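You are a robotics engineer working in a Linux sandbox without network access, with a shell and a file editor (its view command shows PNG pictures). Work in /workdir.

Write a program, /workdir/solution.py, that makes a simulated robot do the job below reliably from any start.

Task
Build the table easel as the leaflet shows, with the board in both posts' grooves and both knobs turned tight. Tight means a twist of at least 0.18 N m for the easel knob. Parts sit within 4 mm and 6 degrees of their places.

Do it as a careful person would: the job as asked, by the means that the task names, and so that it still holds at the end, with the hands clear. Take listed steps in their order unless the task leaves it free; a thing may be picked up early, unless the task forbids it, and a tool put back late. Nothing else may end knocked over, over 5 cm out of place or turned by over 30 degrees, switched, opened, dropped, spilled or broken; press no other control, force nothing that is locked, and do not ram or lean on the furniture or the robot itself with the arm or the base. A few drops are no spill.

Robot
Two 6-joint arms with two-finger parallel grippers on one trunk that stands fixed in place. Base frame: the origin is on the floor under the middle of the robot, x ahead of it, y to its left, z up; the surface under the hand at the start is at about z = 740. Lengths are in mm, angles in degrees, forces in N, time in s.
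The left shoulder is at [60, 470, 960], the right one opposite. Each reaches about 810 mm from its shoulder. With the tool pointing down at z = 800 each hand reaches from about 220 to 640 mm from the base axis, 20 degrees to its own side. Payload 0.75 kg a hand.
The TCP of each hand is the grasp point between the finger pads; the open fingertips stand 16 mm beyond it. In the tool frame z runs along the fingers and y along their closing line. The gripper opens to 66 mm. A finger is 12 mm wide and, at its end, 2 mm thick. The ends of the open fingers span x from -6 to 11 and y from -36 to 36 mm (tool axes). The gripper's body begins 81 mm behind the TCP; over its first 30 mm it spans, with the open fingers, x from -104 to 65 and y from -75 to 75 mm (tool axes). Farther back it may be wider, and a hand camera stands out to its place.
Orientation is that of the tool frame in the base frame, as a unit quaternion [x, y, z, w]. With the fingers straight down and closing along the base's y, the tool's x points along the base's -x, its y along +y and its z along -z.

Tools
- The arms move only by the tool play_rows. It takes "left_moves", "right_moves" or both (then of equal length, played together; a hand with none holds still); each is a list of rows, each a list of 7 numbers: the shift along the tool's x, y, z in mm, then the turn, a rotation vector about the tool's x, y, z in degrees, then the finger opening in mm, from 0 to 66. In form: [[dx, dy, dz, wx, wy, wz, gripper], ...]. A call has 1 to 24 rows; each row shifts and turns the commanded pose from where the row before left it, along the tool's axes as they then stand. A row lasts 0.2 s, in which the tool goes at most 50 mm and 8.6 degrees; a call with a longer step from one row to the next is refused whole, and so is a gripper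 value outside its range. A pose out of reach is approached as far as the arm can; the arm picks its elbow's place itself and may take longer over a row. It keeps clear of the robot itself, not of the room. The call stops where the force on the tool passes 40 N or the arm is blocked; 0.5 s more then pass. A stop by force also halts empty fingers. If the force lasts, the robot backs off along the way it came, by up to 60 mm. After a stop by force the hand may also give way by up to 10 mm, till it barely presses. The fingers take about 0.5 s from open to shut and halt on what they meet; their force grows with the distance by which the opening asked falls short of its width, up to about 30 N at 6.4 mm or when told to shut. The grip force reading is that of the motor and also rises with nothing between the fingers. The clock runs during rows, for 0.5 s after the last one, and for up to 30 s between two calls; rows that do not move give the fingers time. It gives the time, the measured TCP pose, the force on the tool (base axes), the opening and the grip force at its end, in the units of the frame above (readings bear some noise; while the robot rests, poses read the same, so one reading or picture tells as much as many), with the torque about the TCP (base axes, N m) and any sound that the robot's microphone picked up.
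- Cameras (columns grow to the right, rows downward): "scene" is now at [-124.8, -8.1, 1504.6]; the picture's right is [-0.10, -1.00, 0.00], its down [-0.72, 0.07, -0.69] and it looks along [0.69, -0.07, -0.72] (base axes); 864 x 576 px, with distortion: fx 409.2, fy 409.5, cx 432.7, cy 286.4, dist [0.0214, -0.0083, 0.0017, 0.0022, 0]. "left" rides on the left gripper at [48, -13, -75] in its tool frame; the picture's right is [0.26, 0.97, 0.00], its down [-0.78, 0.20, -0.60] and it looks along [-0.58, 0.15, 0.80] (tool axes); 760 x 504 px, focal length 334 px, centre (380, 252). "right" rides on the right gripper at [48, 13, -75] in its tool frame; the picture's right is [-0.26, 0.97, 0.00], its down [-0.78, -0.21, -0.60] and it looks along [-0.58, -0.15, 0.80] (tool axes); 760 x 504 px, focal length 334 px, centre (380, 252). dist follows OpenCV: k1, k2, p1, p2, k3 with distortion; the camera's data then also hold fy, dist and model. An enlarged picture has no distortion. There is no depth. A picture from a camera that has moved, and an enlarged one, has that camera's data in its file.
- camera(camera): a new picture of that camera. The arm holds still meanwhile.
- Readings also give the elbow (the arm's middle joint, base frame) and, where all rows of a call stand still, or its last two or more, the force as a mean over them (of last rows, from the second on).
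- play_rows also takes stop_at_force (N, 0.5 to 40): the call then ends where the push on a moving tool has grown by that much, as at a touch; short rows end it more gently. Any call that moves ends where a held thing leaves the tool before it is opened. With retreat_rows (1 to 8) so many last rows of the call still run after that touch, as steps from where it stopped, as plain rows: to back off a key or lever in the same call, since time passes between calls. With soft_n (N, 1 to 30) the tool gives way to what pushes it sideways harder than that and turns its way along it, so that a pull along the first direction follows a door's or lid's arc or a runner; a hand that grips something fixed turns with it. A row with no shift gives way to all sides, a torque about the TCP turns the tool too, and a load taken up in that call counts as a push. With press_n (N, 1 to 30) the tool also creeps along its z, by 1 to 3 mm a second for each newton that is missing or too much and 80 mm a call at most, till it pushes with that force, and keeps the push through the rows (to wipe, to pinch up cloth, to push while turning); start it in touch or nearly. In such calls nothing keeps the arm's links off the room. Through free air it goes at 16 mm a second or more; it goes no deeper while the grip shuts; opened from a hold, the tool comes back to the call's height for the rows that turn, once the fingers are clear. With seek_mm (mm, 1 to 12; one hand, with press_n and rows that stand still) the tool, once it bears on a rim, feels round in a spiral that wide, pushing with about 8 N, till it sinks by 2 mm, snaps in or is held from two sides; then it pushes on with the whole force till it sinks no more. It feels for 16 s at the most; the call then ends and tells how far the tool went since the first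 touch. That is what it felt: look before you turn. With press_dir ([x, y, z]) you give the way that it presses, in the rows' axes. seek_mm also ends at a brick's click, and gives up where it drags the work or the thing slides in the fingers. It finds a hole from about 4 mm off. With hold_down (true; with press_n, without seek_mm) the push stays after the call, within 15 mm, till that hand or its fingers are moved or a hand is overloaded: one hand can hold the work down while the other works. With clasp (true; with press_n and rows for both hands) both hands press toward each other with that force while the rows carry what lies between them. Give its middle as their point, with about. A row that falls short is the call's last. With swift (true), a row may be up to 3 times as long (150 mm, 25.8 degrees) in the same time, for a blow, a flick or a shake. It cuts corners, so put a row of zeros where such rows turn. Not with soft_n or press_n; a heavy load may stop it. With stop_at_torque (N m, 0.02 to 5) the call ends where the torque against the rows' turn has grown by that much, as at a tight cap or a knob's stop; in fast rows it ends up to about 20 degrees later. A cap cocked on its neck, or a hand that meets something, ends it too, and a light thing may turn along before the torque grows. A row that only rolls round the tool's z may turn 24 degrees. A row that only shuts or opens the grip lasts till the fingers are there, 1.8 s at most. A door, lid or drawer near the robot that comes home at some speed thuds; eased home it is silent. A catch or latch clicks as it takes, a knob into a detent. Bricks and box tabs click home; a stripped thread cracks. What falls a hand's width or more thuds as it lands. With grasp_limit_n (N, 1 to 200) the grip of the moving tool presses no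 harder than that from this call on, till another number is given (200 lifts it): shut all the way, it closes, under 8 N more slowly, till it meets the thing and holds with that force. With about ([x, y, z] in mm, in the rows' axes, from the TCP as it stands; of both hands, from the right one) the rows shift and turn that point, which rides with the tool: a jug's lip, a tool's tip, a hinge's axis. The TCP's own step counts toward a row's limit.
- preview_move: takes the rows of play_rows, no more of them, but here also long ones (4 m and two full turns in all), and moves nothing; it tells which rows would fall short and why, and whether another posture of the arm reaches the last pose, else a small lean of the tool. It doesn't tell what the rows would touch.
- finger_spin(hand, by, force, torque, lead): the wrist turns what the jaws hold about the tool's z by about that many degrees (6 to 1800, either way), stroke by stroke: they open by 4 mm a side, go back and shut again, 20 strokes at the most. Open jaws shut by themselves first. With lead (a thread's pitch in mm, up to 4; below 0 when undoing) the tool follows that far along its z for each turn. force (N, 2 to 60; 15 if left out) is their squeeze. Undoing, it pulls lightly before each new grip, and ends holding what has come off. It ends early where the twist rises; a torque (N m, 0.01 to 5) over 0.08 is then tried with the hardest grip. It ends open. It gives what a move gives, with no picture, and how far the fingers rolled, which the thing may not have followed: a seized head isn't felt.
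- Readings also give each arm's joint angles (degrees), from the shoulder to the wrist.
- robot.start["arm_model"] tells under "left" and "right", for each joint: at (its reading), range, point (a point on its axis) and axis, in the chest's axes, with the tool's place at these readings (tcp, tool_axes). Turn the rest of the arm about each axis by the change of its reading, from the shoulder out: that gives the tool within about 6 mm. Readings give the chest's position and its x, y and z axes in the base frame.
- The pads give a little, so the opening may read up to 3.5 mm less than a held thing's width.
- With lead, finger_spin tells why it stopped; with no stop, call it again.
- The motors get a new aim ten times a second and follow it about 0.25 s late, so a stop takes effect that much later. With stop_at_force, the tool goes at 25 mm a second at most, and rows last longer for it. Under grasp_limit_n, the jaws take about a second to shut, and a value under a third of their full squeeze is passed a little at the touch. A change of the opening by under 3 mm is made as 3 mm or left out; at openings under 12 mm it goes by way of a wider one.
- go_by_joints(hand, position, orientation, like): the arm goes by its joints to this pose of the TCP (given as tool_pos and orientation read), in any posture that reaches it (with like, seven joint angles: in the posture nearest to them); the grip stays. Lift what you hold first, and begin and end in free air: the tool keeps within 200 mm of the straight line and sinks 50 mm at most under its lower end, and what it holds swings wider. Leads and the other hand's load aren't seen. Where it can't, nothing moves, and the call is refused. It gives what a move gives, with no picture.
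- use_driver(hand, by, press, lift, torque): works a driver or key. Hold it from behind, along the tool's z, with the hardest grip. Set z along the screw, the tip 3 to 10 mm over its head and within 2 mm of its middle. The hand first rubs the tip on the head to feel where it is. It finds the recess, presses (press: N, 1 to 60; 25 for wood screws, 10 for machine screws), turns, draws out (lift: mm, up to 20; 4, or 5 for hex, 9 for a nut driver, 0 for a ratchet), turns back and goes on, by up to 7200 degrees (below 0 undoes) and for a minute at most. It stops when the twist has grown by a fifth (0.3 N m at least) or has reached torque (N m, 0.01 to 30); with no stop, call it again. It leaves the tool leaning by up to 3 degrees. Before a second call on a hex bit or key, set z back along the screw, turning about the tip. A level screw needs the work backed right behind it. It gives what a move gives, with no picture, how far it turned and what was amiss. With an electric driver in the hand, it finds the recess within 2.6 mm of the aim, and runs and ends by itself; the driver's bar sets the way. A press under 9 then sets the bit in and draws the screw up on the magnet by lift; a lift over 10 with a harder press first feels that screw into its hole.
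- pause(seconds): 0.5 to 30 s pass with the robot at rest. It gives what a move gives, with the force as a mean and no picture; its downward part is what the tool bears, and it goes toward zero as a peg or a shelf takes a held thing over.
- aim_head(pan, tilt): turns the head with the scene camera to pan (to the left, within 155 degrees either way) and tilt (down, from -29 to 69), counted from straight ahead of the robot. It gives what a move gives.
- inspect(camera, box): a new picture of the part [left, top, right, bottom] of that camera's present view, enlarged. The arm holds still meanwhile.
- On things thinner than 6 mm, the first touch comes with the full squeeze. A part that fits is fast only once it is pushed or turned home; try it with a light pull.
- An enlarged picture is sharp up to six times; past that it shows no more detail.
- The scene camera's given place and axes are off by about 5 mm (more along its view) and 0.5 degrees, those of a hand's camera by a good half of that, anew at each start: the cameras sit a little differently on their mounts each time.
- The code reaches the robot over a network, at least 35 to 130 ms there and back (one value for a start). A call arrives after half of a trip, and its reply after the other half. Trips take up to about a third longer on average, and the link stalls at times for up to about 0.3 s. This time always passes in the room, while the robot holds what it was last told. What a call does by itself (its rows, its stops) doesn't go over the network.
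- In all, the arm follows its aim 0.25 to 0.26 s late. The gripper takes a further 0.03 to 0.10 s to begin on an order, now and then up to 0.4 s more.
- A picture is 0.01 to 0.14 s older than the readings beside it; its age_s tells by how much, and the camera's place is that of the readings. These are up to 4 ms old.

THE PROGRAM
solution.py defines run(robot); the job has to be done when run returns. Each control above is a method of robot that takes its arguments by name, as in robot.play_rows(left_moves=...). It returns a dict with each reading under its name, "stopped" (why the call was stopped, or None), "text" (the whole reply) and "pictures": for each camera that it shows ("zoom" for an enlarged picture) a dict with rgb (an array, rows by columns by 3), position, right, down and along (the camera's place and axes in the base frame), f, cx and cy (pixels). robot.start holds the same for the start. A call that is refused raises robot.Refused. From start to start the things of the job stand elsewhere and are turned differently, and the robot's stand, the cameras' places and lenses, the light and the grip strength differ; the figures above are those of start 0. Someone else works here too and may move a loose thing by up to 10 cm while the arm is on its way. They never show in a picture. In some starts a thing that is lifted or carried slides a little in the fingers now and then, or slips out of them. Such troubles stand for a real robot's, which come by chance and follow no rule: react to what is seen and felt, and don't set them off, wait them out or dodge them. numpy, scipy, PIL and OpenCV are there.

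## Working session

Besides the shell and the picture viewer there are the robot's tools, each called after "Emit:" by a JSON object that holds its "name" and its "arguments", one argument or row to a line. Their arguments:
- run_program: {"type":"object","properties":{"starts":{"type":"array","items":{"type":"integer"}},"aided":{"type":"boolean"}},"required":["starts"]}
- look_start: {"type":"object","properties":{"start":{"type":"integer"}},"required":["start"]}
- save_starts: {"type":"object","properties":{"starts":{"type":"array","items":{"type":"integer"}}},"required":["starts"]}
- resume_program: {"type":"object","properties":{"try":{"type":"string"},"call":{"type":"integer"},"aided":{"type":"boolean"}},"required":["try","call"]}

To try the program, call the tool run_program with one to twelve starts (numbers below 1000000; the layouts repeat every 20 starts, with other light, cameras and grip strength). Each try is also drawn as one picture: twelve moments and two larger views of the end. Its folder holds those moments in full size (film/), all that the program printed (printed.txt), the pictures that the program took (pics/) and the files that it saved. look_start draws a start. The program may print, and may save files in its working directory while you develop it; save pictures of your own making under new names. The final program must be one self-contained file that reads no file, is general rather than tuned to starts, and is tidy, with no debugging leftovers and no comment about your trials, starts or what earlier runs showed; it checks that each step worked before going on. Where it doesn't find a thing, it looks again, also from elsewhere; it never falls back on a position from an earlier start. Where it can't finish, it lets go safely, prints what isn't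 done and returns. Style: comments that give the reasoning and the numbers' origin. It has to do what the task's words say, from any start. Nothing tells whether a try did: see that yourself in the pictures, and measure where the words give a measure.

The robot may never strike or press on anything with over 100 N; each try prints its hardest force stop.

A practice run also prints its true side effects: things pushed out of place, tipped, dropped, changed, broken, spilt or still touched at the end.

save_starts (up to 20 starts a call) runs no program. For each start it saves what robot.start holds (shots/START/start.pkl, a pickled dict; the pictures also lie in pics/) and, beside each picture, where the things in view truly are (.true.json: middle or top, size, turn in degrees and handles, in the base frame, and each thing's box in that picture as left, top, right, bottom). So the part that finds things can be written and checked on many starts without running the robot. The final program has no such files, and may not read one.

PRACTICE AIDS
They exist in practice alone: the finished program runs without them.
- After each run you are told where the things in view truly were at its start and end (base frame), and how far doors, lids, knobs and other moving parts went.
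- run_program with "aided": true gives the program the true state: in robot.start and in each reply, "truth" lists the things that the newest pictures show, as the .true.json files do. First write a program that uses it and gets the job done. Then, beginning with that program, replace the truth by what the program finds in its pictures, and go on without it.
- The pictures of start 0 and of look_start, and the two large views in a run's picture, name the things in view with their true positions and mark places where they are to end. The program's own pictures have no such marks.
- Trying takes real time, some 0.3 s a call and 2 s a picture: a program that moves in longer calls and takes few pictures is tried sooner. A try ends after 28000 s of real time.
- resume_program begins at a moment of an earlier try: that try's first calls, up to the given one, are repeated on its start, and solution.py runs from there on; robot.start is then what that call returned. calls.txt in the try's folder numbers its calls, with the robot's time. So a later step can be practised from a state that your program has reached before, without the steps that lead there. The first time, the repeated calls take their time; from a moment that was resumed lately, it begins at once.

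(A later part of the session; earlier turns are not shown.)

```bash
cd /workdir; grep -v -E "REFUSED|nudge|rolled|cand|  fit " runs/029_start334/notes.txt | awk -F'[][]' '$2>700' | cut -c1-220 | head -150
```

```text
[709] closed 31.4 33
[710]    spun 1 4.9 0.06 154 31.4 1.72
[717] closed 31.4 33
[718]    spun 2 4.2 0.03 155 31.4 2.58
[724] closed 32.0 33
[725]    spun 3 3.3 0.08 154 32.0 3.44
[734] closed 31.7 33
[735]    spun 4 2.5 0.07 154 31.7 4.29
[742] closed 31.1 33
[743]    spun 5 1.7 0.04 154 31.1 5.15
[749] closed 31.9 33
[770]    spun 6 0.9 0.31 151 31.9 6.0
[778] closed 32.0 33
[779]    spun 7 0.1 0.3 -153 32.0 6.0
[784] TIGHT 2 -0.1 6.0 [0.08 0.06 0.07 0.01 0.08 0.07 0.13]
[787] CHECKPOINT
[787] PLAN right cup -> right cup 7.3 left [ 0.  0. 38.] [-26.  26. 103.  -2.  72.  -1.] [-74.  55.  47.  19.  74. 101.]
[792]    twins cup [(357, 371)] False
[796] at grasp [ 0.52  0.3  -0.83  0.07  0.17 -0.08]
[797] closed 43.3 44
[800] lifted 43.3 [ 0.98  0.01 -0.44  0.17 -0.1   0.04]
[807]    seen [ 1.22  0.32 37.29] [-0.2   1.03 -0.01]
[810]    seen [ 0.7  -1.74 29.15] [-0.33 -0.04 -0.  ]
[816]    settled [ 0.42 -2.74 28.4 ]
[817]    pushed 0 [-1.22  1.86 21.28]
[818]    pressed [-0.57 -0.54 21.02]
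[821]    seen [-1.01 -2.3  30.33] [ 0.06  0.57 -0.  ]
[824]    seen [-0.49 -0.51 27.82] [ 0.13  0.27 -0.  ]
[830]    settled [ 1.68  0.23 26.15]
[831]    pushed 1 [ 0.18 -1.96 21.13]
[832]    pressed [-1.11 -2.09 20.34]
[834]    seen [-0.99 -2.09 20.21] [ 0.48  0.72 -0.  ]
[835]    urged [-0.45 -1.22 18.96]
[836]    pressed [-0.19 -2.03 19.77]
[838]    seen [-0.4  -1.66 19.92] [ 0.11  0.72 -0.  ]
[839]    urged [ 0.46 -2.84 20.91]
[840]    pressed [ 0.97 -4.7  21.61]
[843]    seen [ 1.36 -3.95 27.82] [ 0.62  0.8  -0.  ]
[846]    seen [ 1.05 -0.15 27.23] [ 0.08  0.08 -0.  ]
[852]    settled [ 0.36 -3.37 23.5 ]
[853]    pushed 2 [ 0.08  0.57 20.84]
[854]    pressed [ 0.49 -0.49 23.35]
[857]    seen [ 0.68 -0.95 32.47] [0.82 0.62 0.  ]
[860]    seen [ 0.27  0.06 28.  ] [0.55 0.26 0.  ]
[866]    settled [-0.24  1.71 27.16]
[867]    pushed 3 [ 1.2   1.42 22.94]
[868]    pressed [ 0.33  0.68 25.16]
[871]    seen [ 0.68 -2.93 36.44] [ 0.36  0.91 -0.  ]
[874]    seen [-0.05  1.91 27.68] [0.55 0.44 0.  ]
[880]    settled [ 2.32  2.23 22.15]
[881]    pushed 4 [-0.02 -1.87 24.88]
[884]    seen [-1.23 -0.18 30.38] [0.92 0.61 0.  ]
[887]    seen [-1.49  4.53 26.08] [0.97 0.34 0.  ]
[893]    settled [ 1.31 -0.84 22.6 ]
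[894]    pushed 5 [-0.72  1.3  20.47]
[895]    pressed [-1.99  3.12 21.8 ]
[898]    seen [-2.62  5.35 31.59] [1.98 0.72 0.01]
[901]    seen [-1.49  4.09 28.33] [1.12 0.16 0.  ]
[907]    settled [ 0.04 -0.18 23.76]
[908]    pushed 6 [-0.2  -0.26 22.05]
[909]    pressed [-1.7   2.73 23.13]
[912]    seen [-2.17  6.89 32.51] [2.38 0.76 0.01]
[915]    seen [-1.4   5.59 29.54] [1.2  0.32 0.  ]
[917]    settled [-0.93 -1.46 23.8 ]
[918]    pushed 7 [-0.17 -5.13 24.97]
[921]    seen [-1.26 -0.32 29.99] [1.33 0.5  0.  ]
[924]    seen [-1.74  3.69 23.29] [1.52 0.42 0.01]
[928]    settled [ 1.32  0.7  23.68]
[929]    pushed 8 [ 2.06 -0.42 28.4 ]
[932]    seen [ 0.88  4.65 29.53] [1.52 0.53 0.  ]
[935]    seen [-2.32  6.55 27.76] [1.24 0.47 0.  ]
[941]    settled [-1.66 -0.52 25.25]
[942]    pushed 9 [-0.5 -0.6 25.8]
[945]    seen [-1.09  3.97 28.47] [1.66 0.31 0.01]
[945] TROUBLE advance the cup doesn't go in 
[953]    refind post True [ 0.7   0.24 -0.39 -0.15  0.01  0.89]  0.97
[953] CHECKPOINT
[958]    seen [-4.45 11.   36.54] [1.1  0.79 0.  ]
[961]    seen [-2.23  8.28 28.39] [-0.11 -0.06 -0.  ]
[967]    settled [-2.67  9.85 21.57]
[968]    pushed 0 [-1.    6.71 21.44]
[969]    pressed [-0.83  6.4  21.32]
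[972]    seen [-2.32 12.55 29.41] [ 0.34 -0.41  0.  ]
[975]    seen [-2.84  6.07 21.73] [0.78 0.32 0.  ]
[981]    settled [-1.79  4.64 21.07]
[982]    pushed 1 [-0.43  2.74 19.67]
[983]    pressed [ 0.24  0.24 18.64]
[985]    seen [ 0.14 -0.21 19.38] [0.82 0.88 0.  ]
[986]    urged [ 1.17 -1.52 13.06]
[988]    seen [ 1.79 -1.59 12.68] [ 0.37  0.72 -0.  ]
[989]    slid [ 2.99 -1.76  7.98]
[990]    slid [ 2.98 -1.92  7.89]
[992]    seen [ 3.61 -1.74  7.25] [-0.75  0.25 -0.  ]
[993]    pressed [ 3.51 -1.92  2.75]
[994]    pressed [ 3.69 -1.97  2.27]
[996]    seen [ 4.43 -2.15  2.67] [-0.48  1.6  -0.01]
[997]    slid [ 4.53 -2.15  2.67]
[999]    seen [ 4.84 -2.33  3.24] [-0.58  1.5  -0.01]
[1000]    pressed [ 5.78 -3.47 -5.54]
[1006]    relocate left -44 0.55 [ 0.14 -0.16  0.69  0.43 -0.02 -0.25]
[1006]    refind cup True [ -2.08   0.17 -11.01  -2.37   0.07  -0.13] free 0.42
[1006]    twins cup [(-19, 83)] False
[1006] TROUBLE advance the cup lies otherwise than was thought 
[1012]    refind post True [-0.25 -1.01  0.01 -0.23 -0.05  1.21]  0.98
[1013]    refind cup True [ -0.96 -11.38  -0.19   0.09   1.18   0.59]  0.47
[1013] CHECKPOINT
[1013] PLAN right cup -> right cup 7.7 right [ 0.  0. 44.] [ 70.  34.  88. -18.  67. -54.] [ 69.  29.  96. -25.  59. -69.]
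[1020]    refind cup True [ 9.83 -3.53 -1.68 -0.86  0.31  0.17]  0.52
[1020]    twins cup [(-36, 70)] False
[1026] at grasp [ 0.43  1.74  2.07  0.17 -0.32 -0.13]
[1027] closed 45.6 44
[1031]    relocate right 60 0.67 [ 2.73  0.88 10.48  1.32  0.2  -0.31]
[1031] lifted 45.5 [-0.34  0.68  5.12 -0.04  2.27 -0.01]
[1036]    relocate right -20 0.57 [-0.5   0.03 -0.71 -0.19  0.05 -0.16]
[1036]    refind cup True [ -3.28   1.32   2.26  -3.2  -13.43  -1.84]  0.51
[1036]    seen [-13.35   2.29  34.55] [ 1.63 14.02 -0.05]
[1039] TROUBLE advance the base has moved 
[1047]    refind base False [-11.23  18.92   0.02  -0.05   0.01  -3.32]  0.17
[1047]    lost base [332.27  -4.52 755.6 ] False
[1049]    twins base [(-1151, 286), (-1095, 276)] False
[1051]    twins base [(-1149, 290), (-1102, 275)] False
[1062] CHECKPOINT
[1065]    twins base [(-1156, 287), (-1118, 269)] False
[1067]    twins base [(-1160, 285), (-1128, 265)] False
[1068]    twins cup [(249, 249)] False
[1070]    twins base [(-1183, 276), (-1087, 281)] True
[1081] CHECKPOINT
[1083] TROUBLE advance the base has moved 
[1091]    twins base [(-1166, 283), (-1113, 271)] False
[1102] CHECKPOINT
[1104] TROUBLE advance the base has moved 
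[1112]    twins base [(-1223, 260), (-1145, 258)] False
[1123] CHECKPOINT
[1123] PLAN put down -> tray []
[1124] TROUBLE advance the base has moved 
[1131]    twins base [(-1175, 289), (-1096, 287)] False
[1142] CHECKPOINT
[1146]    twins base [(-1146, 290), (-1096, 277)] False
[1147]    twins cup [(249, 249)] False
[1149]    twins base [(-1088, 312), (-1005, 312)] True
[1160] CHECKPOINT
[1160] PLAN put down -> tray []
[1161] TROUBLE advance the base has moved 
[1169]    twins base [(-1158, 285), (-1073, 285)] True
[1180] CHECKPOINT
[1180] PLAN put down -> tray []
[1181] TROUBLE advance the base has moved 
[1188]    twins base [(-1104, 308), (-1047, 297)] False
[1199] CHECKPOINT
[1199] PLAN put down -> tray []
```

View /workdir/runs/029_start334/film.png

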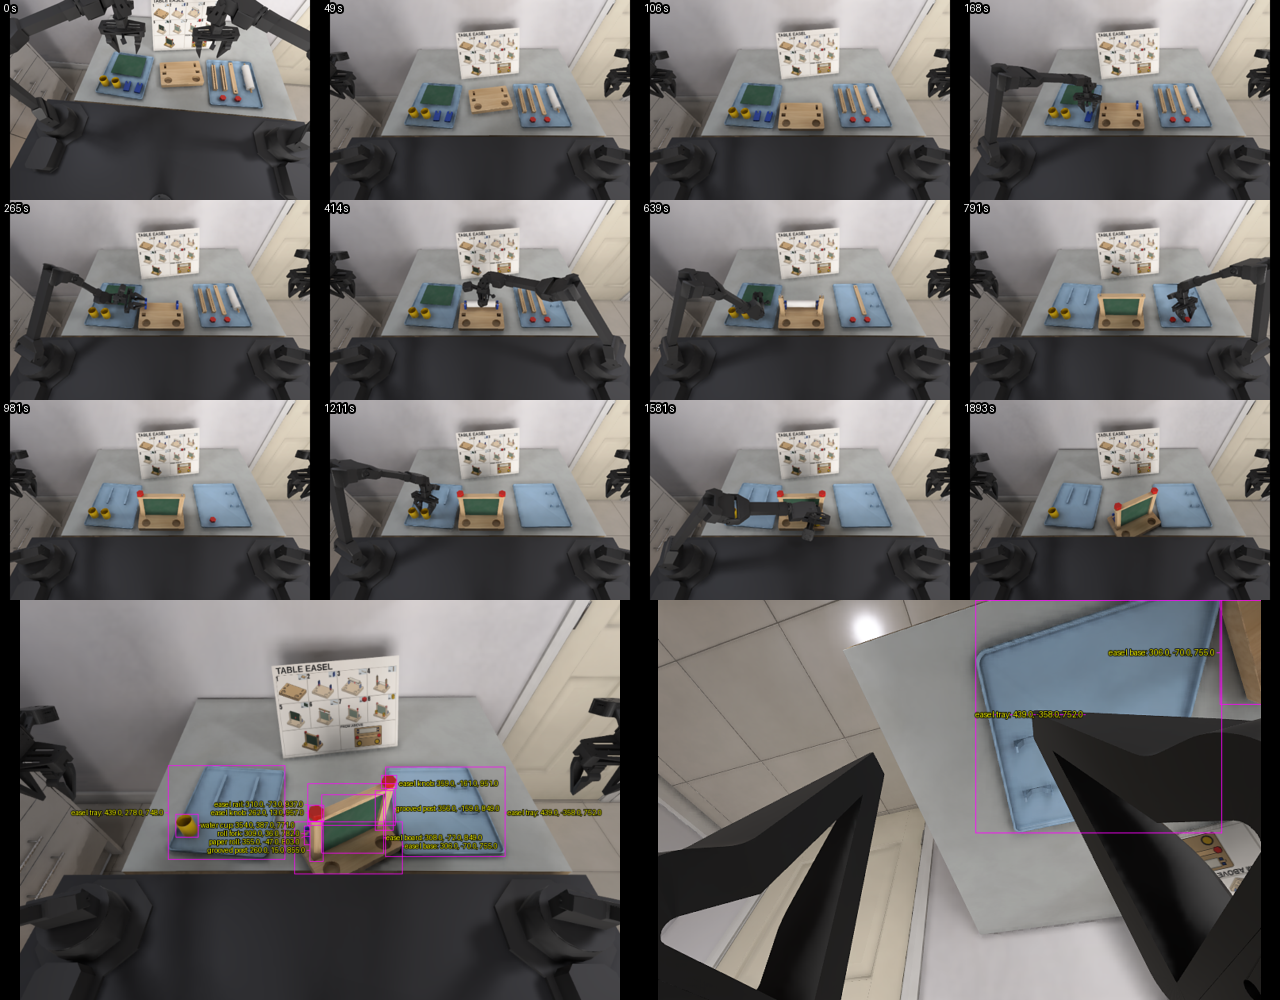

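```bash
cd /workdir; cat dev/tr.py; python3 dev/tr.py 029_start334 base,cup,knob 1130 | awk -F'[][ ]+' '1' | tail -70 | cut -c1-250; cat dev/fits.py; cat dev/t74.py
```

```text
"""tr.py RUN [kinds]: changes of truth in an aided run"""
exec(open('/workdir/dev/lib.py').read())
L=readlog('runs/'+sys.argv[1]); kinds=sys.argv[2].split(','); hi=int(sys.argv[3]) if len(sys.argv)>3 else 9999; seen=[]
for i,(n,k,r) in enumerate(L[:hi]):
    if 'truth' in r and r.get('pictures'):
        T=r['truth']; T=T['things'] if isinstance(T,dict) else T
        for t in T:
            k=t['name'].split()[-1]; v=np.r_[t['centre'],t['yaw'],t.get('tilt',0)]
            if k in kinds and not any(a==k and np.abs(b-v).max()<3 for a,b in seen): seen.append((k,v)); print(i,round(r.get('time_s',0)),k,v.astype(int))
0 0 base [465 -54 755 -81   0]
0 0 cup [355 387 771 -95   0]
0 0 cup [349 315 771 -95   0]
0 0 knob [ 316 -290  754   91    0]
0 0 knob [ 317 -370  754   91    0]
66 0 base [340  -1 755 -90   0]
523 0 knob [ 317 -369  786   91    0]
527 0 knob [ 263  -23 1135  -27    1]
529 0 knob [343  97 977 -30   0]
532 0 knob [342  97 966 -30   1]
538 0 knob [341  99 957 -30   1]
562 0 knob [342  99 956  20   0]
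570 0 knob [342  99 955  70   0]
577 0 knob [342  99 954 121   0]
587 0 knob [342  99 953 171   0]
597 0 knob [ 342   99  952 -137    0]
604 0 knob [342  99 951 -86   0]
626 0 knob [342  99 950 -36   0]
635 0 knob [342  99 950 -44   0]
659 0 knob [ 316 -290  787   91    1]
662 0 knob [ 286 -171 1053 -121    1]
664 0 knob [ 339 -100  977 -121    1]
667 0 knob [ 338 -103  967 -121    0]
673 0 knob [ 341 -100  958 -120    1]
704 0 knob [ 340 -100  956  -70    0]
714 0 knob [ 340 -100  955  -19    0]
722 0 knob [ 340 -100  954   32    0]
729 0 knob [340 -99 953  83   1]
739 0 knob [ 340 -100  952  135    0]
747 0 knob [ 340 -100  951 -174    0]
774 0 knob [ 339 -100  951 -120    0]
799 0 cup [351 313 803 -95   1]
804 0 cup [266 -84 884 108   1]
806 0 cup [290 -82 812 108   1]
809 0 cup [289 -84 804 108   2]
833 0 cup [287 -85 796 109   2]
842 0 cup [289 -87 803 109   0]
856 0 cup [289 -84 808 109   1]
870 0 cup [289 -85 812 109   1]
873 0 cup [288 -81 803 109   1]
886 0 cup [286 -78 801 109   1]
897 0 cup [285 -78 807 109   2]
920 0 cup [286 -83 806 111   1]
931 0 cup [289 -78 805 111   2]
952 0 cup [ 248  519 1023  -73   21]
955 0 cup [ 243  107 1037   91    4]
957 0 cup [284 -72 812  85   1]
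960 0 cup [285 -74 804  85   2]
971 0 cup [284 -70 805  85   1]
974 0 cup [284 -77 797  85   2]
984 0 cup [286 -81 795  83   8]
987 0 cup [287 -83 795  78  14]
991 0 cup [289 -83 794  77  19]
1004 0 cup [297 -85 789  79  34]
1029 0 cup [296 -86 821  76  29]
1034 0 cup [296 -83 846  96  28]
1039 0 base [306 -70 755 -61   0]
1039 0 cup [ 281 -111  918 -175   14]
1039 0 knob [ 359 -161  951  -92    2]
1039 0 knob [262  13 957 -14   2]
1046 0 cup [ 243 -520 1054  -64   49]
1083 0 cup [ 238 -121  903 -170   12]
1129 0 cup [ 242 -521 1082  -65   48]
"""fits.py RUN_DIR n [n ...] : redraws recorded fits into dev/a.png"""
exec(open('/workdir/dev/lib.py').read())
note=lambda *a:None
def records(d):
    f=open(f'/workdir/runs/{d}/fits.pkl','rb'); L=[]
    while True:
        try: L.append(pickle.load(f))
        except Exception: return L
_maps={}
def picmap(d):
    if d not in _maps:
        c=f'/workdir/runs/{d}/map.pkl'
        if not os.path.exists(c): pickle.dump({int(cv2.imread(p)[::8,::8].sum()):p for p in glob.glob(f'/workdir/runs/{d}/pics/*.png')},open(c,'wb'))
        _maps[d]=pickle.load(open(c,'rb'))
    return _maps[d]
_S={('finger',s):finger_shape(s) for s in(-1,1)}|{('tool',s):palm_shape(s) for s in(-1,1)}
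def scene(d,r,start=False):
    B=[Body(n,_S.get((n,np.sign(s))) or {**SHAPES,'upper arm':UPPER_ARM_SHAPE,'forearm':FOREARM_SHAPE}.get(n),l) for n,s,l,p,pv in r['bodies']]
    for b,(n,s,l,p,pv) in zip(B,r['bodies']): b.parent=None if p is None else B[p]; b.pivot=pv
    for b,bd in zip(B,r.get('bounds',[])): b.bounds=bd
    for k,dbt,st in zip(r['free'],r['doubts'],r['starts']):
        if start: B[k].local=st; B[k].doubt=dbt
    V=[View({**pic,'rgb':cv2.imread(picmap(d)[cs])[:,:,::-1]},B[c],off,bal) for cs,pic,off,bal,c in r['views']]
    return V,*[[B[k] for k in r[key]] for key in('subjects','free','others')]
def paint(fit,views,label=''):
    ims=[]
    for v in views:
        im=np.clip(v.rgb[:,:,::-1],0,255).astype('u1').copy()
        for t in fit.traces:
            if t.view is v:
                for p,h in zip(v.project(apply(t.body.pose,t.points))[0],t.hits()): cv2.circle(im,(int(p[0]*16),int(p[1]*16)),16,(0,255,0) if h else (255,0,255),-1,cv2.LINE_AA,4)
        cv2.putText(im,label,(5,22),0,0.8,(0,255,255),2); ims.append(im)
    return ims
if __name__=='__main__':
    d=sys.argv[1]; R=records(d); ims=[]
    for n in sys.argv[2:]:
        r=[r for r in R if r['n']<=int(n.rstrip('as')) and (r['tag']!='')==('a' in n)][-1]; V,*rest=scene(d,r,'s' in n); fit=Fit(V,*rest); ims+=paint(fit,V,str(r['n']))
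        print(r['n'],' '.join('%s %.2f'%(b.name,fit.firmness(b)) for b in dict.fromkeys(t.body for t in fit.traces)))
    mont(ims,2,'/workdir/dev/a.png',1 if len(ims)<5 else 0.8)
"""palm's clearance at the end pose, as the part is held at each look"""
s=open('/workdir/dev/fits.py').read(); exec(s[:s.index("if __name__")])
import re
class Fake: pass
for d in sys.argv[1:]:
    R=[r for r in records(d) if not r['tag']]; notes=open(f'/workdir/runs/{d}/notes.txt').read().split('\n')
    seen={int(l[1:l.index(']')]):l for l in notes if '   seen' in l}; out=[]; last=None
    plans=[(int(l[1:l.index(']')]),l) for l in notes if 'PLAN' in l]
    for r in {r['n']:r for r in R if r['n'] in seen}.values():
        B=[Body(n,_S.get((n,np.sign(s))) or {**SHAPES,'upper arm':UPPER_ARM_SHAPE,'forearm':FOREARM_SHAPE}.get(n),l) for n,s,l,p,pv in r['bodies']]
        for b,(n,s,l,p,pv) in zip(B,r['bodies']): b.parent=None if p is None else B[p]
        held=[b for b in B if b.name in SHAPES and b.parent is not None and b.parent.name=='tool']
        if not held: continue
        h=held[0]; v=[float(x) for x in re.findall(r'-?\d+\.?\d*(?:e-?\d+)?',seen[r['n']].split('seen')[1])]
        miss=np.reshape(v[:-3],(-1,3)).mean(0); tip={'board':None}.get(h.name,(0,0,0))
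        if tip is None: tip=(0,0,-78*np.sign(h.pose[2,2]))
        P=apply(h.pose,tip); T=shift(*-miss)@twist(np.r_[0,0,0,-np.array(v[-3:])],P)@h.parent.pose
        obs=[(b.shape,b.pose) for b in B if b.name in SHAPES and b is not h]+[(FURNITURE.shape,np.eye(4))]
        c=clearance([(h.parent.shape,T)],obs,20); key=[p for p in plans if p[0]<r['n']][-1]
        if key is not last: out.append([key[1].split('PLAN')[1].split('[')[0].strip(),[]]); last=key
        out[-1][1].append(round(c))
    for k,c in out:
        if min(c)<4 and 'tray' not in k: print(d,k,c)
```

```bash
cd /workdir; python3 dev/brief.py $(ls runs | grep ^029) 2>&1 | cut -c1-200 | head -230
```

```text
== 029_start321
[79] base [335.3  -0.5] -89.4 wanted [336.8   0.  ] -89.9
[82] right fork -> right fork 7.7 left: L21 p21 L16 s-1 END 0.3/-0.3 1°
[129] left fork -> left fork 7.2 left: L13 s-1 END 0.3/-0.0 0°
[169] paper roll -> paper roll 2.4 right: S15 p14 s1 END 1.1/0.4 0°
[208] left post -> left post 3.9 right: L22 p22 L22 p22 S22 p23 L12 s3 s2 END 0.5/-0.8 0°
[284] right post -> socket 5.9 right: L23 p23 L14 s3 s1 END 0.4/0.1 0°
[334] right post -> right post 1.2 right: L22 p22 L22 p22 S19 p16 s-0 END 0.1/-0.3 1°
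[398] board -> board 16.0 left: S158 p155 s130 s104 s80 s55 s30 s5 s1 END 0.9/0.9 0°
[465] rail -> rail 6.5 right: S21 p15 s1 END 0.5/0.6 2°
[506] left knob -> left knob 4.2 right: S5 p4 S4 p1 END 0.5/0.3 1° {post T} <564 spun 0 6.6 0.08 155 31.4 0.86> <574 spun 1 6.1 0.04 155 32.2 1.72> <582 spun 2 5.2 0.05 154 31.9 2.58> <589 spun 3 4.3 
[655] right knob -> right knob 0.1 right: S2 p2 s-1 END 0.3/-1.2 0° <706 spun 0 4.8 0.05 154 32.1 0.86> <715 spun 1 4.1 0.07 155 31.4 1.72> <723 spun 2 3.4 0.05 154 31.8 2.58> <730 spun 3 2.5 0.06 154
[812] right cup -> right cup 7.0 left: S22 p20 u16 s-1 END 0.3/-0.0 1° {post T} {post T}
[858] left cup -> left cup 4.7 left: S20 p20 u14 s-0 END 0.5/0.2 0° {post T} {post T}
  LEAN [  0.85  -0.44 164.8 ] [-99.11  -0.56 170.3 ] [100.22  -1.   169.82] {post T} {post T}
== 029_start323
{base F} <48 TROUBLE advance the base isn't where it was expected > {base F} <54 lost base [396.95 -11.57 754.58] False> <56 found base [344.02  18.44 755.  ] [-0. -0.  1.]>
[91] base [394.6   8.1] -4.1 wanted [398.1   5.8] -4.8
[130] base [352.0   2.0] -89.7 wanted [350.1   0.  ] -89.9
[133] right fork -> right fork 7.2 left: L10 s0 END 0.1/-0.0 0°
[169] left fork -> left fork 6.6 left: L10 s-0 END 0.2/-0.1 0°
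[206] paper roll -> paper roll 2.6 right: S15 p14 s1 END 1.7/0.3 0°
[246] left post -> left post 5.1 right: L10 s0 END 0.0/-0.2 0°
[289] right post -> socket 6.7 right: L10 s1 END 0.2/0.4 0°
[327] right post -> right post 1.3 right: L10 s0 END 0.2/-0.2 1°
[366] board -> board 16.5 left: S156 p152 s126 s103 s77 s54 s31 s9 s1 END 0.7/0.9 0°
[434] rail -> rail 6.1 right: S19 p15 s1 END 0.2/0.3 2°
[476] left knob -> left knob 4.2 right: S2 p-1 END 0.3/-0.6 0° {post T} <529 spun 0 5.8 0.04 154 31.0 0.86> <537 spun 1 5.4 0.04 154 31.8 1.72> <547 spun 2 4.5 0.06 154 31.9 2.57> <557 spun 3 3.7 0.07
[619] right knob -> right knob 0.1 right: S2 p1 END 0.1/0.2 1° {post T} {post T} <669 spun 0 5.9 0.07 154 31.9 0.86> <679 spun 1 4.8 0.0 154 31.9 1.71> <687 spun 2 4.0 0.05 154 31.0 2.57> <694 spun 3 
[757] right cup -> right cup 7.2 left: S21 p21 S23 p21 u15 s-0 END 0.2/0.2 0° {post T}
[817] left cup -> left cup 4.9 left: S20 p19 s-0 END 0.3/0.3 0°
  LEAN [  0.2   -0.12 164.83] [ 99.92  -0.21 169.64] [-99.4   -0.53 170.37] {post T}
== 029_start326
[80] base [341.3  33.0] -89.7 wanted [335.8  29.3 ] -89.9
[83] right fork -> right fork 6.9 left: L8 s-0 END 0.6/-0.4 1°
[121] left fork -> left fork 8.5 left: L11 s-0 END 0.2/-0.2 0°
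[158] paper roll -> paper roll 3.0 right: S11 s1 END 0.8/0.3 0°
[198] left post -> left post 4.3 right: L21 p21 L10 s0 END 0.1/-0.5 0°
[251] right post -> socket 7.0 right: {post F} <257 TROUBLE advance the post isn't where it was expected > {rail T} {post F} <263 lost post [ 441.8  -144.87  755.18] False> <265 found post [ 475.99 -2
[265] right post -> socket 9.1 right: L10 s-1 END 0.3/-0.5 0°
[306] right post -> right post 1.9 right: L11 s8 s7 p9 s9 p5 p1 END 0.2/-0.3 0°
[354] board -> board 16.2 left: S157 p153 s125 s100 s76 s52 s28 s5 s2 END 0.9/1.1 0°
[423] rail -> rail 6.8 right: S20 p14 s1 END 0.5/0.9 2°
[465] left knob -> left knob 4.3 right: S1 p0 END 0.5/0.1 1° {post T} <513 spun 0 6.2 0.02 154 31.3 0.86> <521 spun 1 5.8 0.02 154 31.6 1.72> <528 spun 2 5.0 0.02 154 32.1 2.58> <536 spun 3 4.1 0.04 1
[597] right knob -> right knob 0.1 right: S2 p-0 END 0.4/-1.3 1° <648 spun 0 4.6 0.09 155 32.1 0.86> <658 spun 1 3.9 0.03 154 31.6 1.72> <668 spun 2 3.1 0.05 154 31.3 2.57> <676 spun 3 2.2 0.0 154 32.
[761] right cup -> right cup 4.7 left: S22 p21 u19 p19 s-0 END 0.1/0.1 1°
[808] left cup -> left cup 4.5 left: S20 p19 u15 s-1 END 0.2/0.1 0°
  LEAN [  0.45   0.29 164.31] [100.04   0.37 169.1 ] [-99.01  -0.26 169.88]
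== 029_start328
[79] base [332.5  15.7] -90.2 wanted [331.6  17.5 ] -89.9
[82] right fork -> right fork 6.8 left: L22 p22 L22 p22 S19 p14 s-0 END 0.3/-0.4 1°
[138] left fork -> left fork 7.1 left: L20 p16 s-0 END 0.5/-0.7 0°
[178] paper roll -> paper roll 3.0 right: S15 p13 s0 END 1.0/0.2 0°
[217] left post -> left post 4.9 right: L11 s-0 END 0.2/-0.5 0°
[256] right post -> socket 7.3 right: L10 s-1 END 0.5/-0.9 1°
[295] right post -> right post 1.2 right: L10 s-0 END 0.1/-0.6 0°
[334] board -> board 16.4 left: S155 p152 s126 s101 s77 s53 s29 s4 s1 END 1.2/0.8 0°
[403] rail -> rail 6.4 right: S20 p14 s1 END 0.5/0.4 1°
[440] left knob -> left knob 4.4 right: S1 p-0 END 0.4/0.0 0° {post T} <492 spun 0 5.9 0.04 154 31.2 0.86> <500 spun 1 5.2 0.01 154 32.0 1.72> <510 spun 2 4.3 0.01 154 32.2 2.58> <517 spun 3 3.6 0.01 
[584] right knob -> right knob 0.0 right: S1 p-1 END 0.5/-0.8 0° <632 spun 0 4.9 0.06 154 32.2 0.86> <640 spun 1 4.1 0.05 154 31.5 1.72> <647 spun 2 3.5 0.03 154 31.7 2.58> <654 spun 3 2.6 0.09 154 32
[723] right cup -> right cup 6.0 left: S20 p19 u15 s-1 END 0.1/-0.3 0°
[763] left cup -> left cup 4.7 left: S19 p17 s-0 END 0.3/0.1 0° {post T}
  LEAN [  0.49  -1.03 164.61] [100.26  -0.91 169.84] [-99.71  -0.7  170.05] {post T}
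== 029_start329
{base F} <47 TROUBLE advance the base isn't where it was expected > {base F} <53 lost base [484.01   0.68 754.6 ] False> <55 found base [419.75   8.79 755.  ] [-0.  0.  1.]>
[79] base [388.9   0.3] -88.9 wanted [389.9   0.  ] -89.9
[82] right fork -> right fork 8.6 left: L9 s-0 END 0.1/-0.0 0°
[119] left fork -> left fork 5.0 left: L10 s-0 END 0.3/0.1 0°
[156] paper roll -> paper roll 4.2 right: S16 p16 u10 s0 END 0.9/0.1 0°
[199] left post -> left post 7.7 right: L14 s-0 END 0.1/-0.8 0°
[241] right post -> socket 8.2 right: L14 s-0 END 0.2/-0.3 1° {post T}
[279] right post -> right post 1.4 right: L12 s0 END 0.1/-0.6 1°
[319] board -> board 14.4 left: S156 p153 s127 s102 s74 s52 s29 s5 s2 END 0.5/0.6 0°
[387] rail -> rail 6.8 right: S19 p14 s2 s2 END 0.2/1.1 2°
[431] left knob -> left knob 4.6 right: S4 p4 S5 p5 S1 p0 END 0.3/0.3 0° {post T} <513 spun 0 6.6 0.04 154 31.3 0.86> <522 spun 1 5.7 0.08 154 32.0 1.72> <529 spun 2 5.4 0.05 154 32.0 2.57> <539 spun 
[607] right knob -> right knob 0.2 right: S4 p1 END 0.3/-0.6 0° {post T} {post T} <659 spun 0 4.9 0.06 154 31.9 0.86> <667 spun 1 4.3 0.08 154 32.0 1.72> <674 spun 2 3.5 0.06 154 31.3 2.57> <684 spun 
[764] right cup -> right cup 5.4 left: S20 p20 u19 p20 u20 p21 S19 p17 s-1 END 0.2/0.2 0° {post T} {post T}
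[833] left cup -> left cup 4.7 left: S21 p21 u14 s0 END 0.2/0.4 0° {post T} {post T}
  LEAN [  0.34   0.37 164.18] [ 99.71   0.74 169.34] [-99.4    0.02 169.68]
== 029_start330
[78] base [408.2  -2.4] -90.4 wanted [407.0   0.  ] -89.9
[81] right fork -> right fork 10.4 left: L14 s2 s1 END 0.4/-0.4 1°
[119] left fork -> left fork 6.8 left: L22 p22 L21 p20 S21 p22 L22 p22 L22 p22 S22 p22 L15 END 0.3/-0.0 1°
[225] paper roll -> paper roll 4.0 right: S15 p12 s0 END 0.8/0.2 0°
[265] left post -> left post 7.1 right: L12 s2 s2 p-0 END 0.2/-0.4 0°
[308] right post -> socket 7.5 right: L21 p21 L21 p21 S21 p16 s-0 END 0.6/-0.5 0°
[368] right post -> right post 1.3 right: L10 s-0 END 0.1/-0.6 1°
[408] board -> board 17.6 left: S155 p150 s125 s97 s72 s47 s21 s1 s1 END 1.2/0.9 0° {cup T}
[477] rail -> rail 6.6 right: S24 S20 p14 s3 s2 p2 END 0.6/0.9 2°
[531] left knob -> left knob 4.6 right: S4 p1 END 0.1/-0.4 1° {post T} <583 spun 0 6.1 0.07 154 31.4 0.86> <591 spun 1 5.2 0.07 154 32.2 1.72> <599 spun 2 4.7 0.04 154 31.9 2.58> <609 spun 3 4.0 0.02 
[671] right knob -> right knob 0.1 right: S1 p-1 END 0.1/-0.7 0° {post T} <720 spun 0 5.1 0.1 154 31.7 0.86> <727 spun 1 4.1 0.06 154 32.2 1.72> <736 spun 2 3.3 0.04 154 31.7 2.58> <746 spun 3 2.3 0.0
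[821] right cup -> right cup 5.0 left: S20 p20 u16 s-0 END 0.3/-0.1 0° {post T}
[867] left cup -> left cup 3.9 left: S20 p20 u19 p19 u19 p20 S20 p20 u19 p19 s-1 END 0.2/-0.1 0° {post T}
  LEAN [  0.39   0.14 164.59] [-99.66   0.21 169.64] [ 99.71  -0.19 169.8 ]
== 029_start332
[66] base [406.1  19.8] -89.7 wanted [409.1  19.5] -89.9
[69] right fork -> right fork 9.2 left: L20 p16 s13 s13 p13 s12 END 0.3/-0.0 0°
[115] left fork -> left fork 6.7 left: L11 s10 p11 s10 END 0.3/0.1 0°
[159] paper roll -> paper roll 4.0 right: S13 p12 s-0 END 0.6/0.6 0°
[201] left post -> left post 9.2 right: L22 p22 L22 p21 S21 p9 s-0 END 0.3/-0.3 0°
[265] right post -> socket 8.9 right: L22 p22 L11 s-0 END 0.6/-0.2 0° {fork T}
[318] right post -> right post 1.2 right: L10 s0 END 0.3/-0.8 0° {fork T}
[357] board -> board 16.6 left: S157 p153 s126 s101 s75 s51 s28 s4 s1 END 1.0/0.6 0°
[427] rail -> rail 6.0 right: S22 p16 s1 END 0.4/0.3 2°
[466] left knob -> left knob 4.8 right: S4 p3 S3 p3 S5 p4 S6 S-1 p-1 END 0.3/-0.9 1° <563 spun 0 5.6 0.11 154 31.5 0.86> <572 spun 1 5.6 0.12 154 31.9 1.72> <580 spun 2 4.1 0.03 154 31.9 2.57> <588 sp
[652] right knob -> right knob 0.0 right: S-0 p-0 END 0.2/0.0 0° <703 spun 0 5.7 0.07 154 31.5 0.86> <711 spun 1 5.1 0.05 154 32.3 1.72> <720 spun 2 4.2 0.02 154 31.9 2.58> <728 spun 3 3.3 0.03 154 31
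[795] right cup -> right cup 4.5 left: S20 p19 u15 s-2 END 0.3/-0.2 0°
[837] left cup -> left cup 3.8 left: S19 p18 s-0 END 0.2/0.1 0° {post T}
  LEAN [  0.36   0.5  164.65] [ 99.64   0.03 169.96] [-99.98   0.34 169.79] {post T}
== 029_start333
[79] base [344.1  -19.8] -90.1 wanted [343.6  -18.7] -89.9
[82] right fork -> right fork 8.4 left: L12 s0 END 0.2/-0.1 0°
[119] left fork -> left fork 5.9 left: L16 s-0 END 0.6/-0.5 0°
[158] paper roll -> paper roll 2.2 right: S14 p11 s0 END 0.3/0.3 0°
[197] left post -> left post 6.4 right: L15 s10 s9 p10 s3 s2 p1 END 0.5/-0.3 1°
[251] right post -> socket 8.0 right: L21 p21 L21 p21 S20 p20 u14 s-1 END 0.3/-0.3 0°
[319] right post -> right post 1.4 right: L13 s6 s6 p6 s7 p4 p1 END 0.1/-0.1 0°
[368] board -> board 17.6 left: S158 p156 u150 s125 s102 s80 s57 s34 s11 s1 END 0.9/-0.1 0°
[439] rail -> rail 5.4 right: {rail F} <445 TROUBLE advance the rail isn't where it was expected > {rail F} <450 lost rail [ 463.6  -373.35  749.62] False> <452 found rail [ 479.32 -294.65  750.  ] [-
[452] rail -> rail 6.3 right: S21 p16 s1 END 0.3/-0.1 2°
[490] left knob -> left knob 3.3 right: S1 p-1 END 0.4/-0.8 1° <542 spun 0 5.6 0.06 154 31.3 0.86> <551 spun 1 5.1 0.05 154 31.3 1.72> <559 spun 2 4.2 -0.01 155 32.2 2.58> <567 spun 3 3.4 0.02 154 31.
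[631] right knob -> right knob 0.2 right: S1 p-1 END 0.4/-0.9 1° <676 spun 0 4.8 0.1 155 31.3 0.86> <684 spun 1 4.0 0.04 154 32.2 1.72> <692 spun 2 2.9 0.02 154 31.9 2.58> <700 spun 3 2.2 0.04 154 31.
[799] right cup -> right cup 10.6 left: S22 p20 S27 S19 p19 u18 p19 u20 p21 S22 p20 u14 s3 s-0 END 0.3/0.2 1° {post T}
[896] left cup -> left cup 4.5 left: S19 p18 s-1 END 0.2/0.2 0° {post T}
  LEAN [  0.1   -0.31 164.69] [-99.33  -0.89 169.83] [ 99.76  -0.6  169.73] {post T} {post T}
== 029_start334
[68] base [331.8  -3.7] -90.1 wanted [334.3  -3.8] -89.9
[71] right fork -> right fork 7.6 left: L10 s-0 END 0.2/-0.2 1°
[107] left fork -> left fork 7.9 left: L22 p22 L22 p22 S21 p22 L21 p21 <172 TROUBLE advance the fork doesn't go in >
[180] put down -> tray: S2 s0 END 0.6/-0.2 1°
[200] left fork -> left fork 6.6 left: L11 s-1 END 0.2/0.2 0°
[237] paper roll -> paper roll 2.5 right: S15 p13 s0 END 0.5/0.3 0°
[278] left post -> left post 4.7 right: L12 s-0 END 0.1/-0.3 0°
[320] right post -> socket 6.6 right: L14 s1 END 0.2/0.0 0°
[358] right post -> right post 1.3 right: L10 s0 END 0.1/1.0 0°
[398] board -> board 16.5 left: S154 p152 s128 s102 s80 s57 s36 s14 s1 END 1.4/1.3 0° {board T}
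[469] rail -> rail 4.8 right: S20 p16 s2 s2 END 0.5/0.6 2°
[511] left knob -> left knob 4.0 right: S5 p1 END 0.5/-0.3 1° <558 spun 0 5.9 0.03 154 31.1 0.86> <566 spun 1 5.4 0.05 154 31.8 1.72> <573 spun 2 4.8 0.05 155 32.0 2.58> <583 spun 3 3.9 0.04 154 31.2 
[647] right knob -> right knob 0.1 right: S4 p2 u0 p0 END 0.3/0.1 0° {post T} <700 spun 0 5.9 0.04 155 32.0 0.86> <710 spun 1 4.9 0.06 154 31.4 1.72> <718 spun 2 4.2 0.03 155 31.4 2.58> <725 spun 3 3.
[787] right cup -> right cup 7.3 left: S21 p21 S21 p20 u19 p20 u21 p22 S21 p23 S23 p25 S25 S20 p22 S22 p23 S25 S28 S26 <945 TROUBLE advance the cup doesn't go in > {post T} S21 p21 S20 p19 u13 s8 s8 p
[1013] right cup -> right cup 7.7 right: {cup T} {RELOC right 60 0.67 [ 2.73  0.88 10.48  1.32  0.2  -0.31]} {RELOC right -20 0.57 [-0.5   0.03 -0.71 -0.19  0.05 -0.16]} {cup T} <1039 TROUBLE advance 
[1123] put down -> tray: <1124 TROUBLE advance the base has moved >
[1160] put down -> tray: <1161 TROUBLE advance the base has moved >
[1180] put down -> tray: <1181 TROUBLE advance the base has moved >
[1199] put down -> tray: <1200 TROUBLE put_away the base has moved > {cup F} <1226 TROUBLE set_down the cup isn't where it was expected > {cup F} <1232 lost cup [277.7  -86.18 759.83] False>
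== 029_start336
[75] base [409.7  -0.9] -89.9 wanted [407.7   0.  ] -89.9
[78] right fork -> right fork 10.5 left: L13 s0 END 0.3/-0.3 1°
[113] left fork -> left fork 8.1 left: L22 p22 L20 p21 S19 p15 s0 END 0.3/0.1 0°
[175] paper roll -> paper roll 3.9 right: S16 p13 {RELOC right 430 0.84 [-2.46 -9.13  4.65 -0.56  0.49 -0.42]} {roll T} S17 p18 S17 p16 u7 s2 s2 p3 s2 p3 {roll T free} <258 TROUBLE advance the roll li
[264] paper roll -> paper roll 6.6 left: S17 p15 s0 END 0.7/0.3 0°
[304] left post -> left post 7.5 right: L22 p22 L13 s1 END 0.2/-0.4 0°
[354] right post -> socket 7.4 right: L21 p21 L21 p21 S20 p21 u21 p21 u20 p21 L13 s3 s-1 END 0.3/-0.7 1°
[439] right post -> right post 1.2 right: L10 s1 END 0.2/-0.4 1°
[480] board -> board 19.8 left: S161 S158 p155 s128 s98 s71 s48 s25 s2 s1 s1 p3 s2 END 1.2/1.1 0°
[570] rail -> rail 6.7 right: S21 p15 s1 s1 END 0.8/0.9 2°
[612] left knob -> left knob 4.6 right: S5 p5 S4 p1 END 0.2/0.5 1° <677 spun 0 6.9 0.03 154 31.3 0.86> <686 spun 1 6.0 0.05 154 32.0 1.72> <695 spun 2 5.1 0.08 154 32.0 2.58> <703 spun 3 4.4 0.05 154 
[767] right knob -> right knob 0.0 right: S4 p2 s-2 END 0.1/-1.2 0° <819 spun 0 4.6 0.04 155 32.0 0.86> <829 spun 1 3.9 0.01 154 31.8 1.72> <839 spun 2 3.1 0.02 154 31.1 2.58> <849 spun 3 2.2 0.03 154
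[939] right cup -> right cup 5.7 left: S21 p20 u13 s-0 END 0.2/-0.0 0°
[981] left cup -> left cup 4.3 left: S19 p20 u14 s0 END 0.2/0.1 0°
  LEAN [  0.79   0.1  164.23] [-99.15  -0.01 170.1 ] [100.13   0.37 169.28]
== 029_start338
[77] base [409.2  -2.4] -89.5 wanted [406.8   0.  ] -89.9
[80] right fork -> right fork 10.8 left: L20 p18 u15 s0 END 0.2/-0.5 1°
[119] left fork -> left fork 6.8 left: L22 p22 L21 p20 u17 p14 s0 END 0.3/-0.3 0°
[172] paper roll -> paper roll 3.8 right: S17 p15 s0 END 1.8/0.6 0°
[212] left post -> left post 9.2 right: L22 p22 L22 p22 S19 p9 s0 END 0.1/-0.3 0° {post T}
[276] right post -> socket 8.6 right: L21 p21 L21 p21 S20 p16 s-1 END 0.6/-0.6 0°
[338] right post -> right post 1.2 right: L12 s0 END 0.2/1.0 0°
[378] board -> board 19.1 left: S157 p153 s129 s107 s82 s57 s33 s7 s0 END 1.2/-0.1 0°
[446] rail -> rail 7.3 right: S19 p12 s1 s1 END 0.5/0.7 2°
[484] left knob -> left knob 4.9 right: S3 p-0 END 0.2/-0.8 1° <537 spun 0 5.7 0.05 154 31.3 0.86> <547 spun 1 4.9 0.05 154 31.9 1.72> <556 spun 2 4.1 0.02 154 31.9 2.58> <565 spun 3 3.3 0.01 155 31.3
[631] right knob -> right knob 0.0 right: S0 p-1 END 0.3/-1.4 0° <681 spun 0 4.5 0.07 154 31.3 0.86> <689 spun 1 3.6 0.02 154 31.9 1.72> <696 spun 2 2.7 0.08 154 32.2 2.58> <704 spun 3 1.8 0.03 154 31
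[792] right cup -> right cup 5.4 left: S19 p19 u19 p19 u18 p19 S21 p20 u18 p18 s-0 END 0.4/-0.3 0° {post T}
[858] left cup -> left cup 3.8 left: S19 p17 s-0 END 0.3/0.2 0°
  LEAN [  0.58  -0.45 164.59] [-99.71  -0.42 169.96] [ 99.97  -0.3  169.75]
== 029_start339
[67] base [348.3  24.4] -90.0 wanted [349.5  25.6] -89.9
[70] right fork -> right fork 6.4 left: L8 s-0 END 0.2/-0.3 1°
[106] left fork -> left fork 6.4 left: L15 s7 s5 p2 p-0 END 0.3/0.0 0°
[149] paper roll -> paper roll 3.2 right: S11 s2 s0 END 2.1/0.4 0°
[190] left post -> left post 4.7 right: L21 p21 L22 p22 S21 p21 u13 s2 s0 END 0.1/-0.2 0°
[254] right post -> socket 7.6 right: L11 s1 END 0.3/0.6 0° {post T}
[294] right post -> right post 1.3 right: L10 s0 END 0.3/-0.5 0°
[332] board -> board 15.5 left: S158 p156 u149 s123 s99 s75 s51 s28 s3 s1 END 1.0/1.0 0°
[404] rail -> rail 6.2 right: S22 p13 s1 END 0.3/0.3 2°
[444] left knob -> left knob 4.5 right: S4 p0 END 0.5/-0.0 1° {post T} <497 spun 0 6.6 0.06 154 31.1 0.86> <505 spun 1 6.0 0.13 154 31.8 1.72> <512 spun 2 4.9 0.1 154 31.8 2.58> <522 spun 3 4.1 0.02 1
[585] right knob -> right knob 0.1 right: S3 p2 u0 p-1 END 0.6/-1.1 0° <641 spun 0 4.9 0.05 154 31.8 0.86> <651 spun 1 4.1 0.04 154 31.5 1.71> <659 spun 2 3.3 0.04 154 31.1 2.57> <667 spun 3 2.6 0.03 
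[746] right cup -> right cup 5.6 left: S22 p21 u16 s-1 END 0.3/-0.1 0° {post T}
[791] left cup -> left cup 4.4 left: S21 p21 u16 u12 s-1 END 0.3/0.3 0°
  LEAN [  0.66   0.03 164.42] [ 99.91  -0.25 169.5 ] [-99.33  -0.26 170.09] {post T}
```

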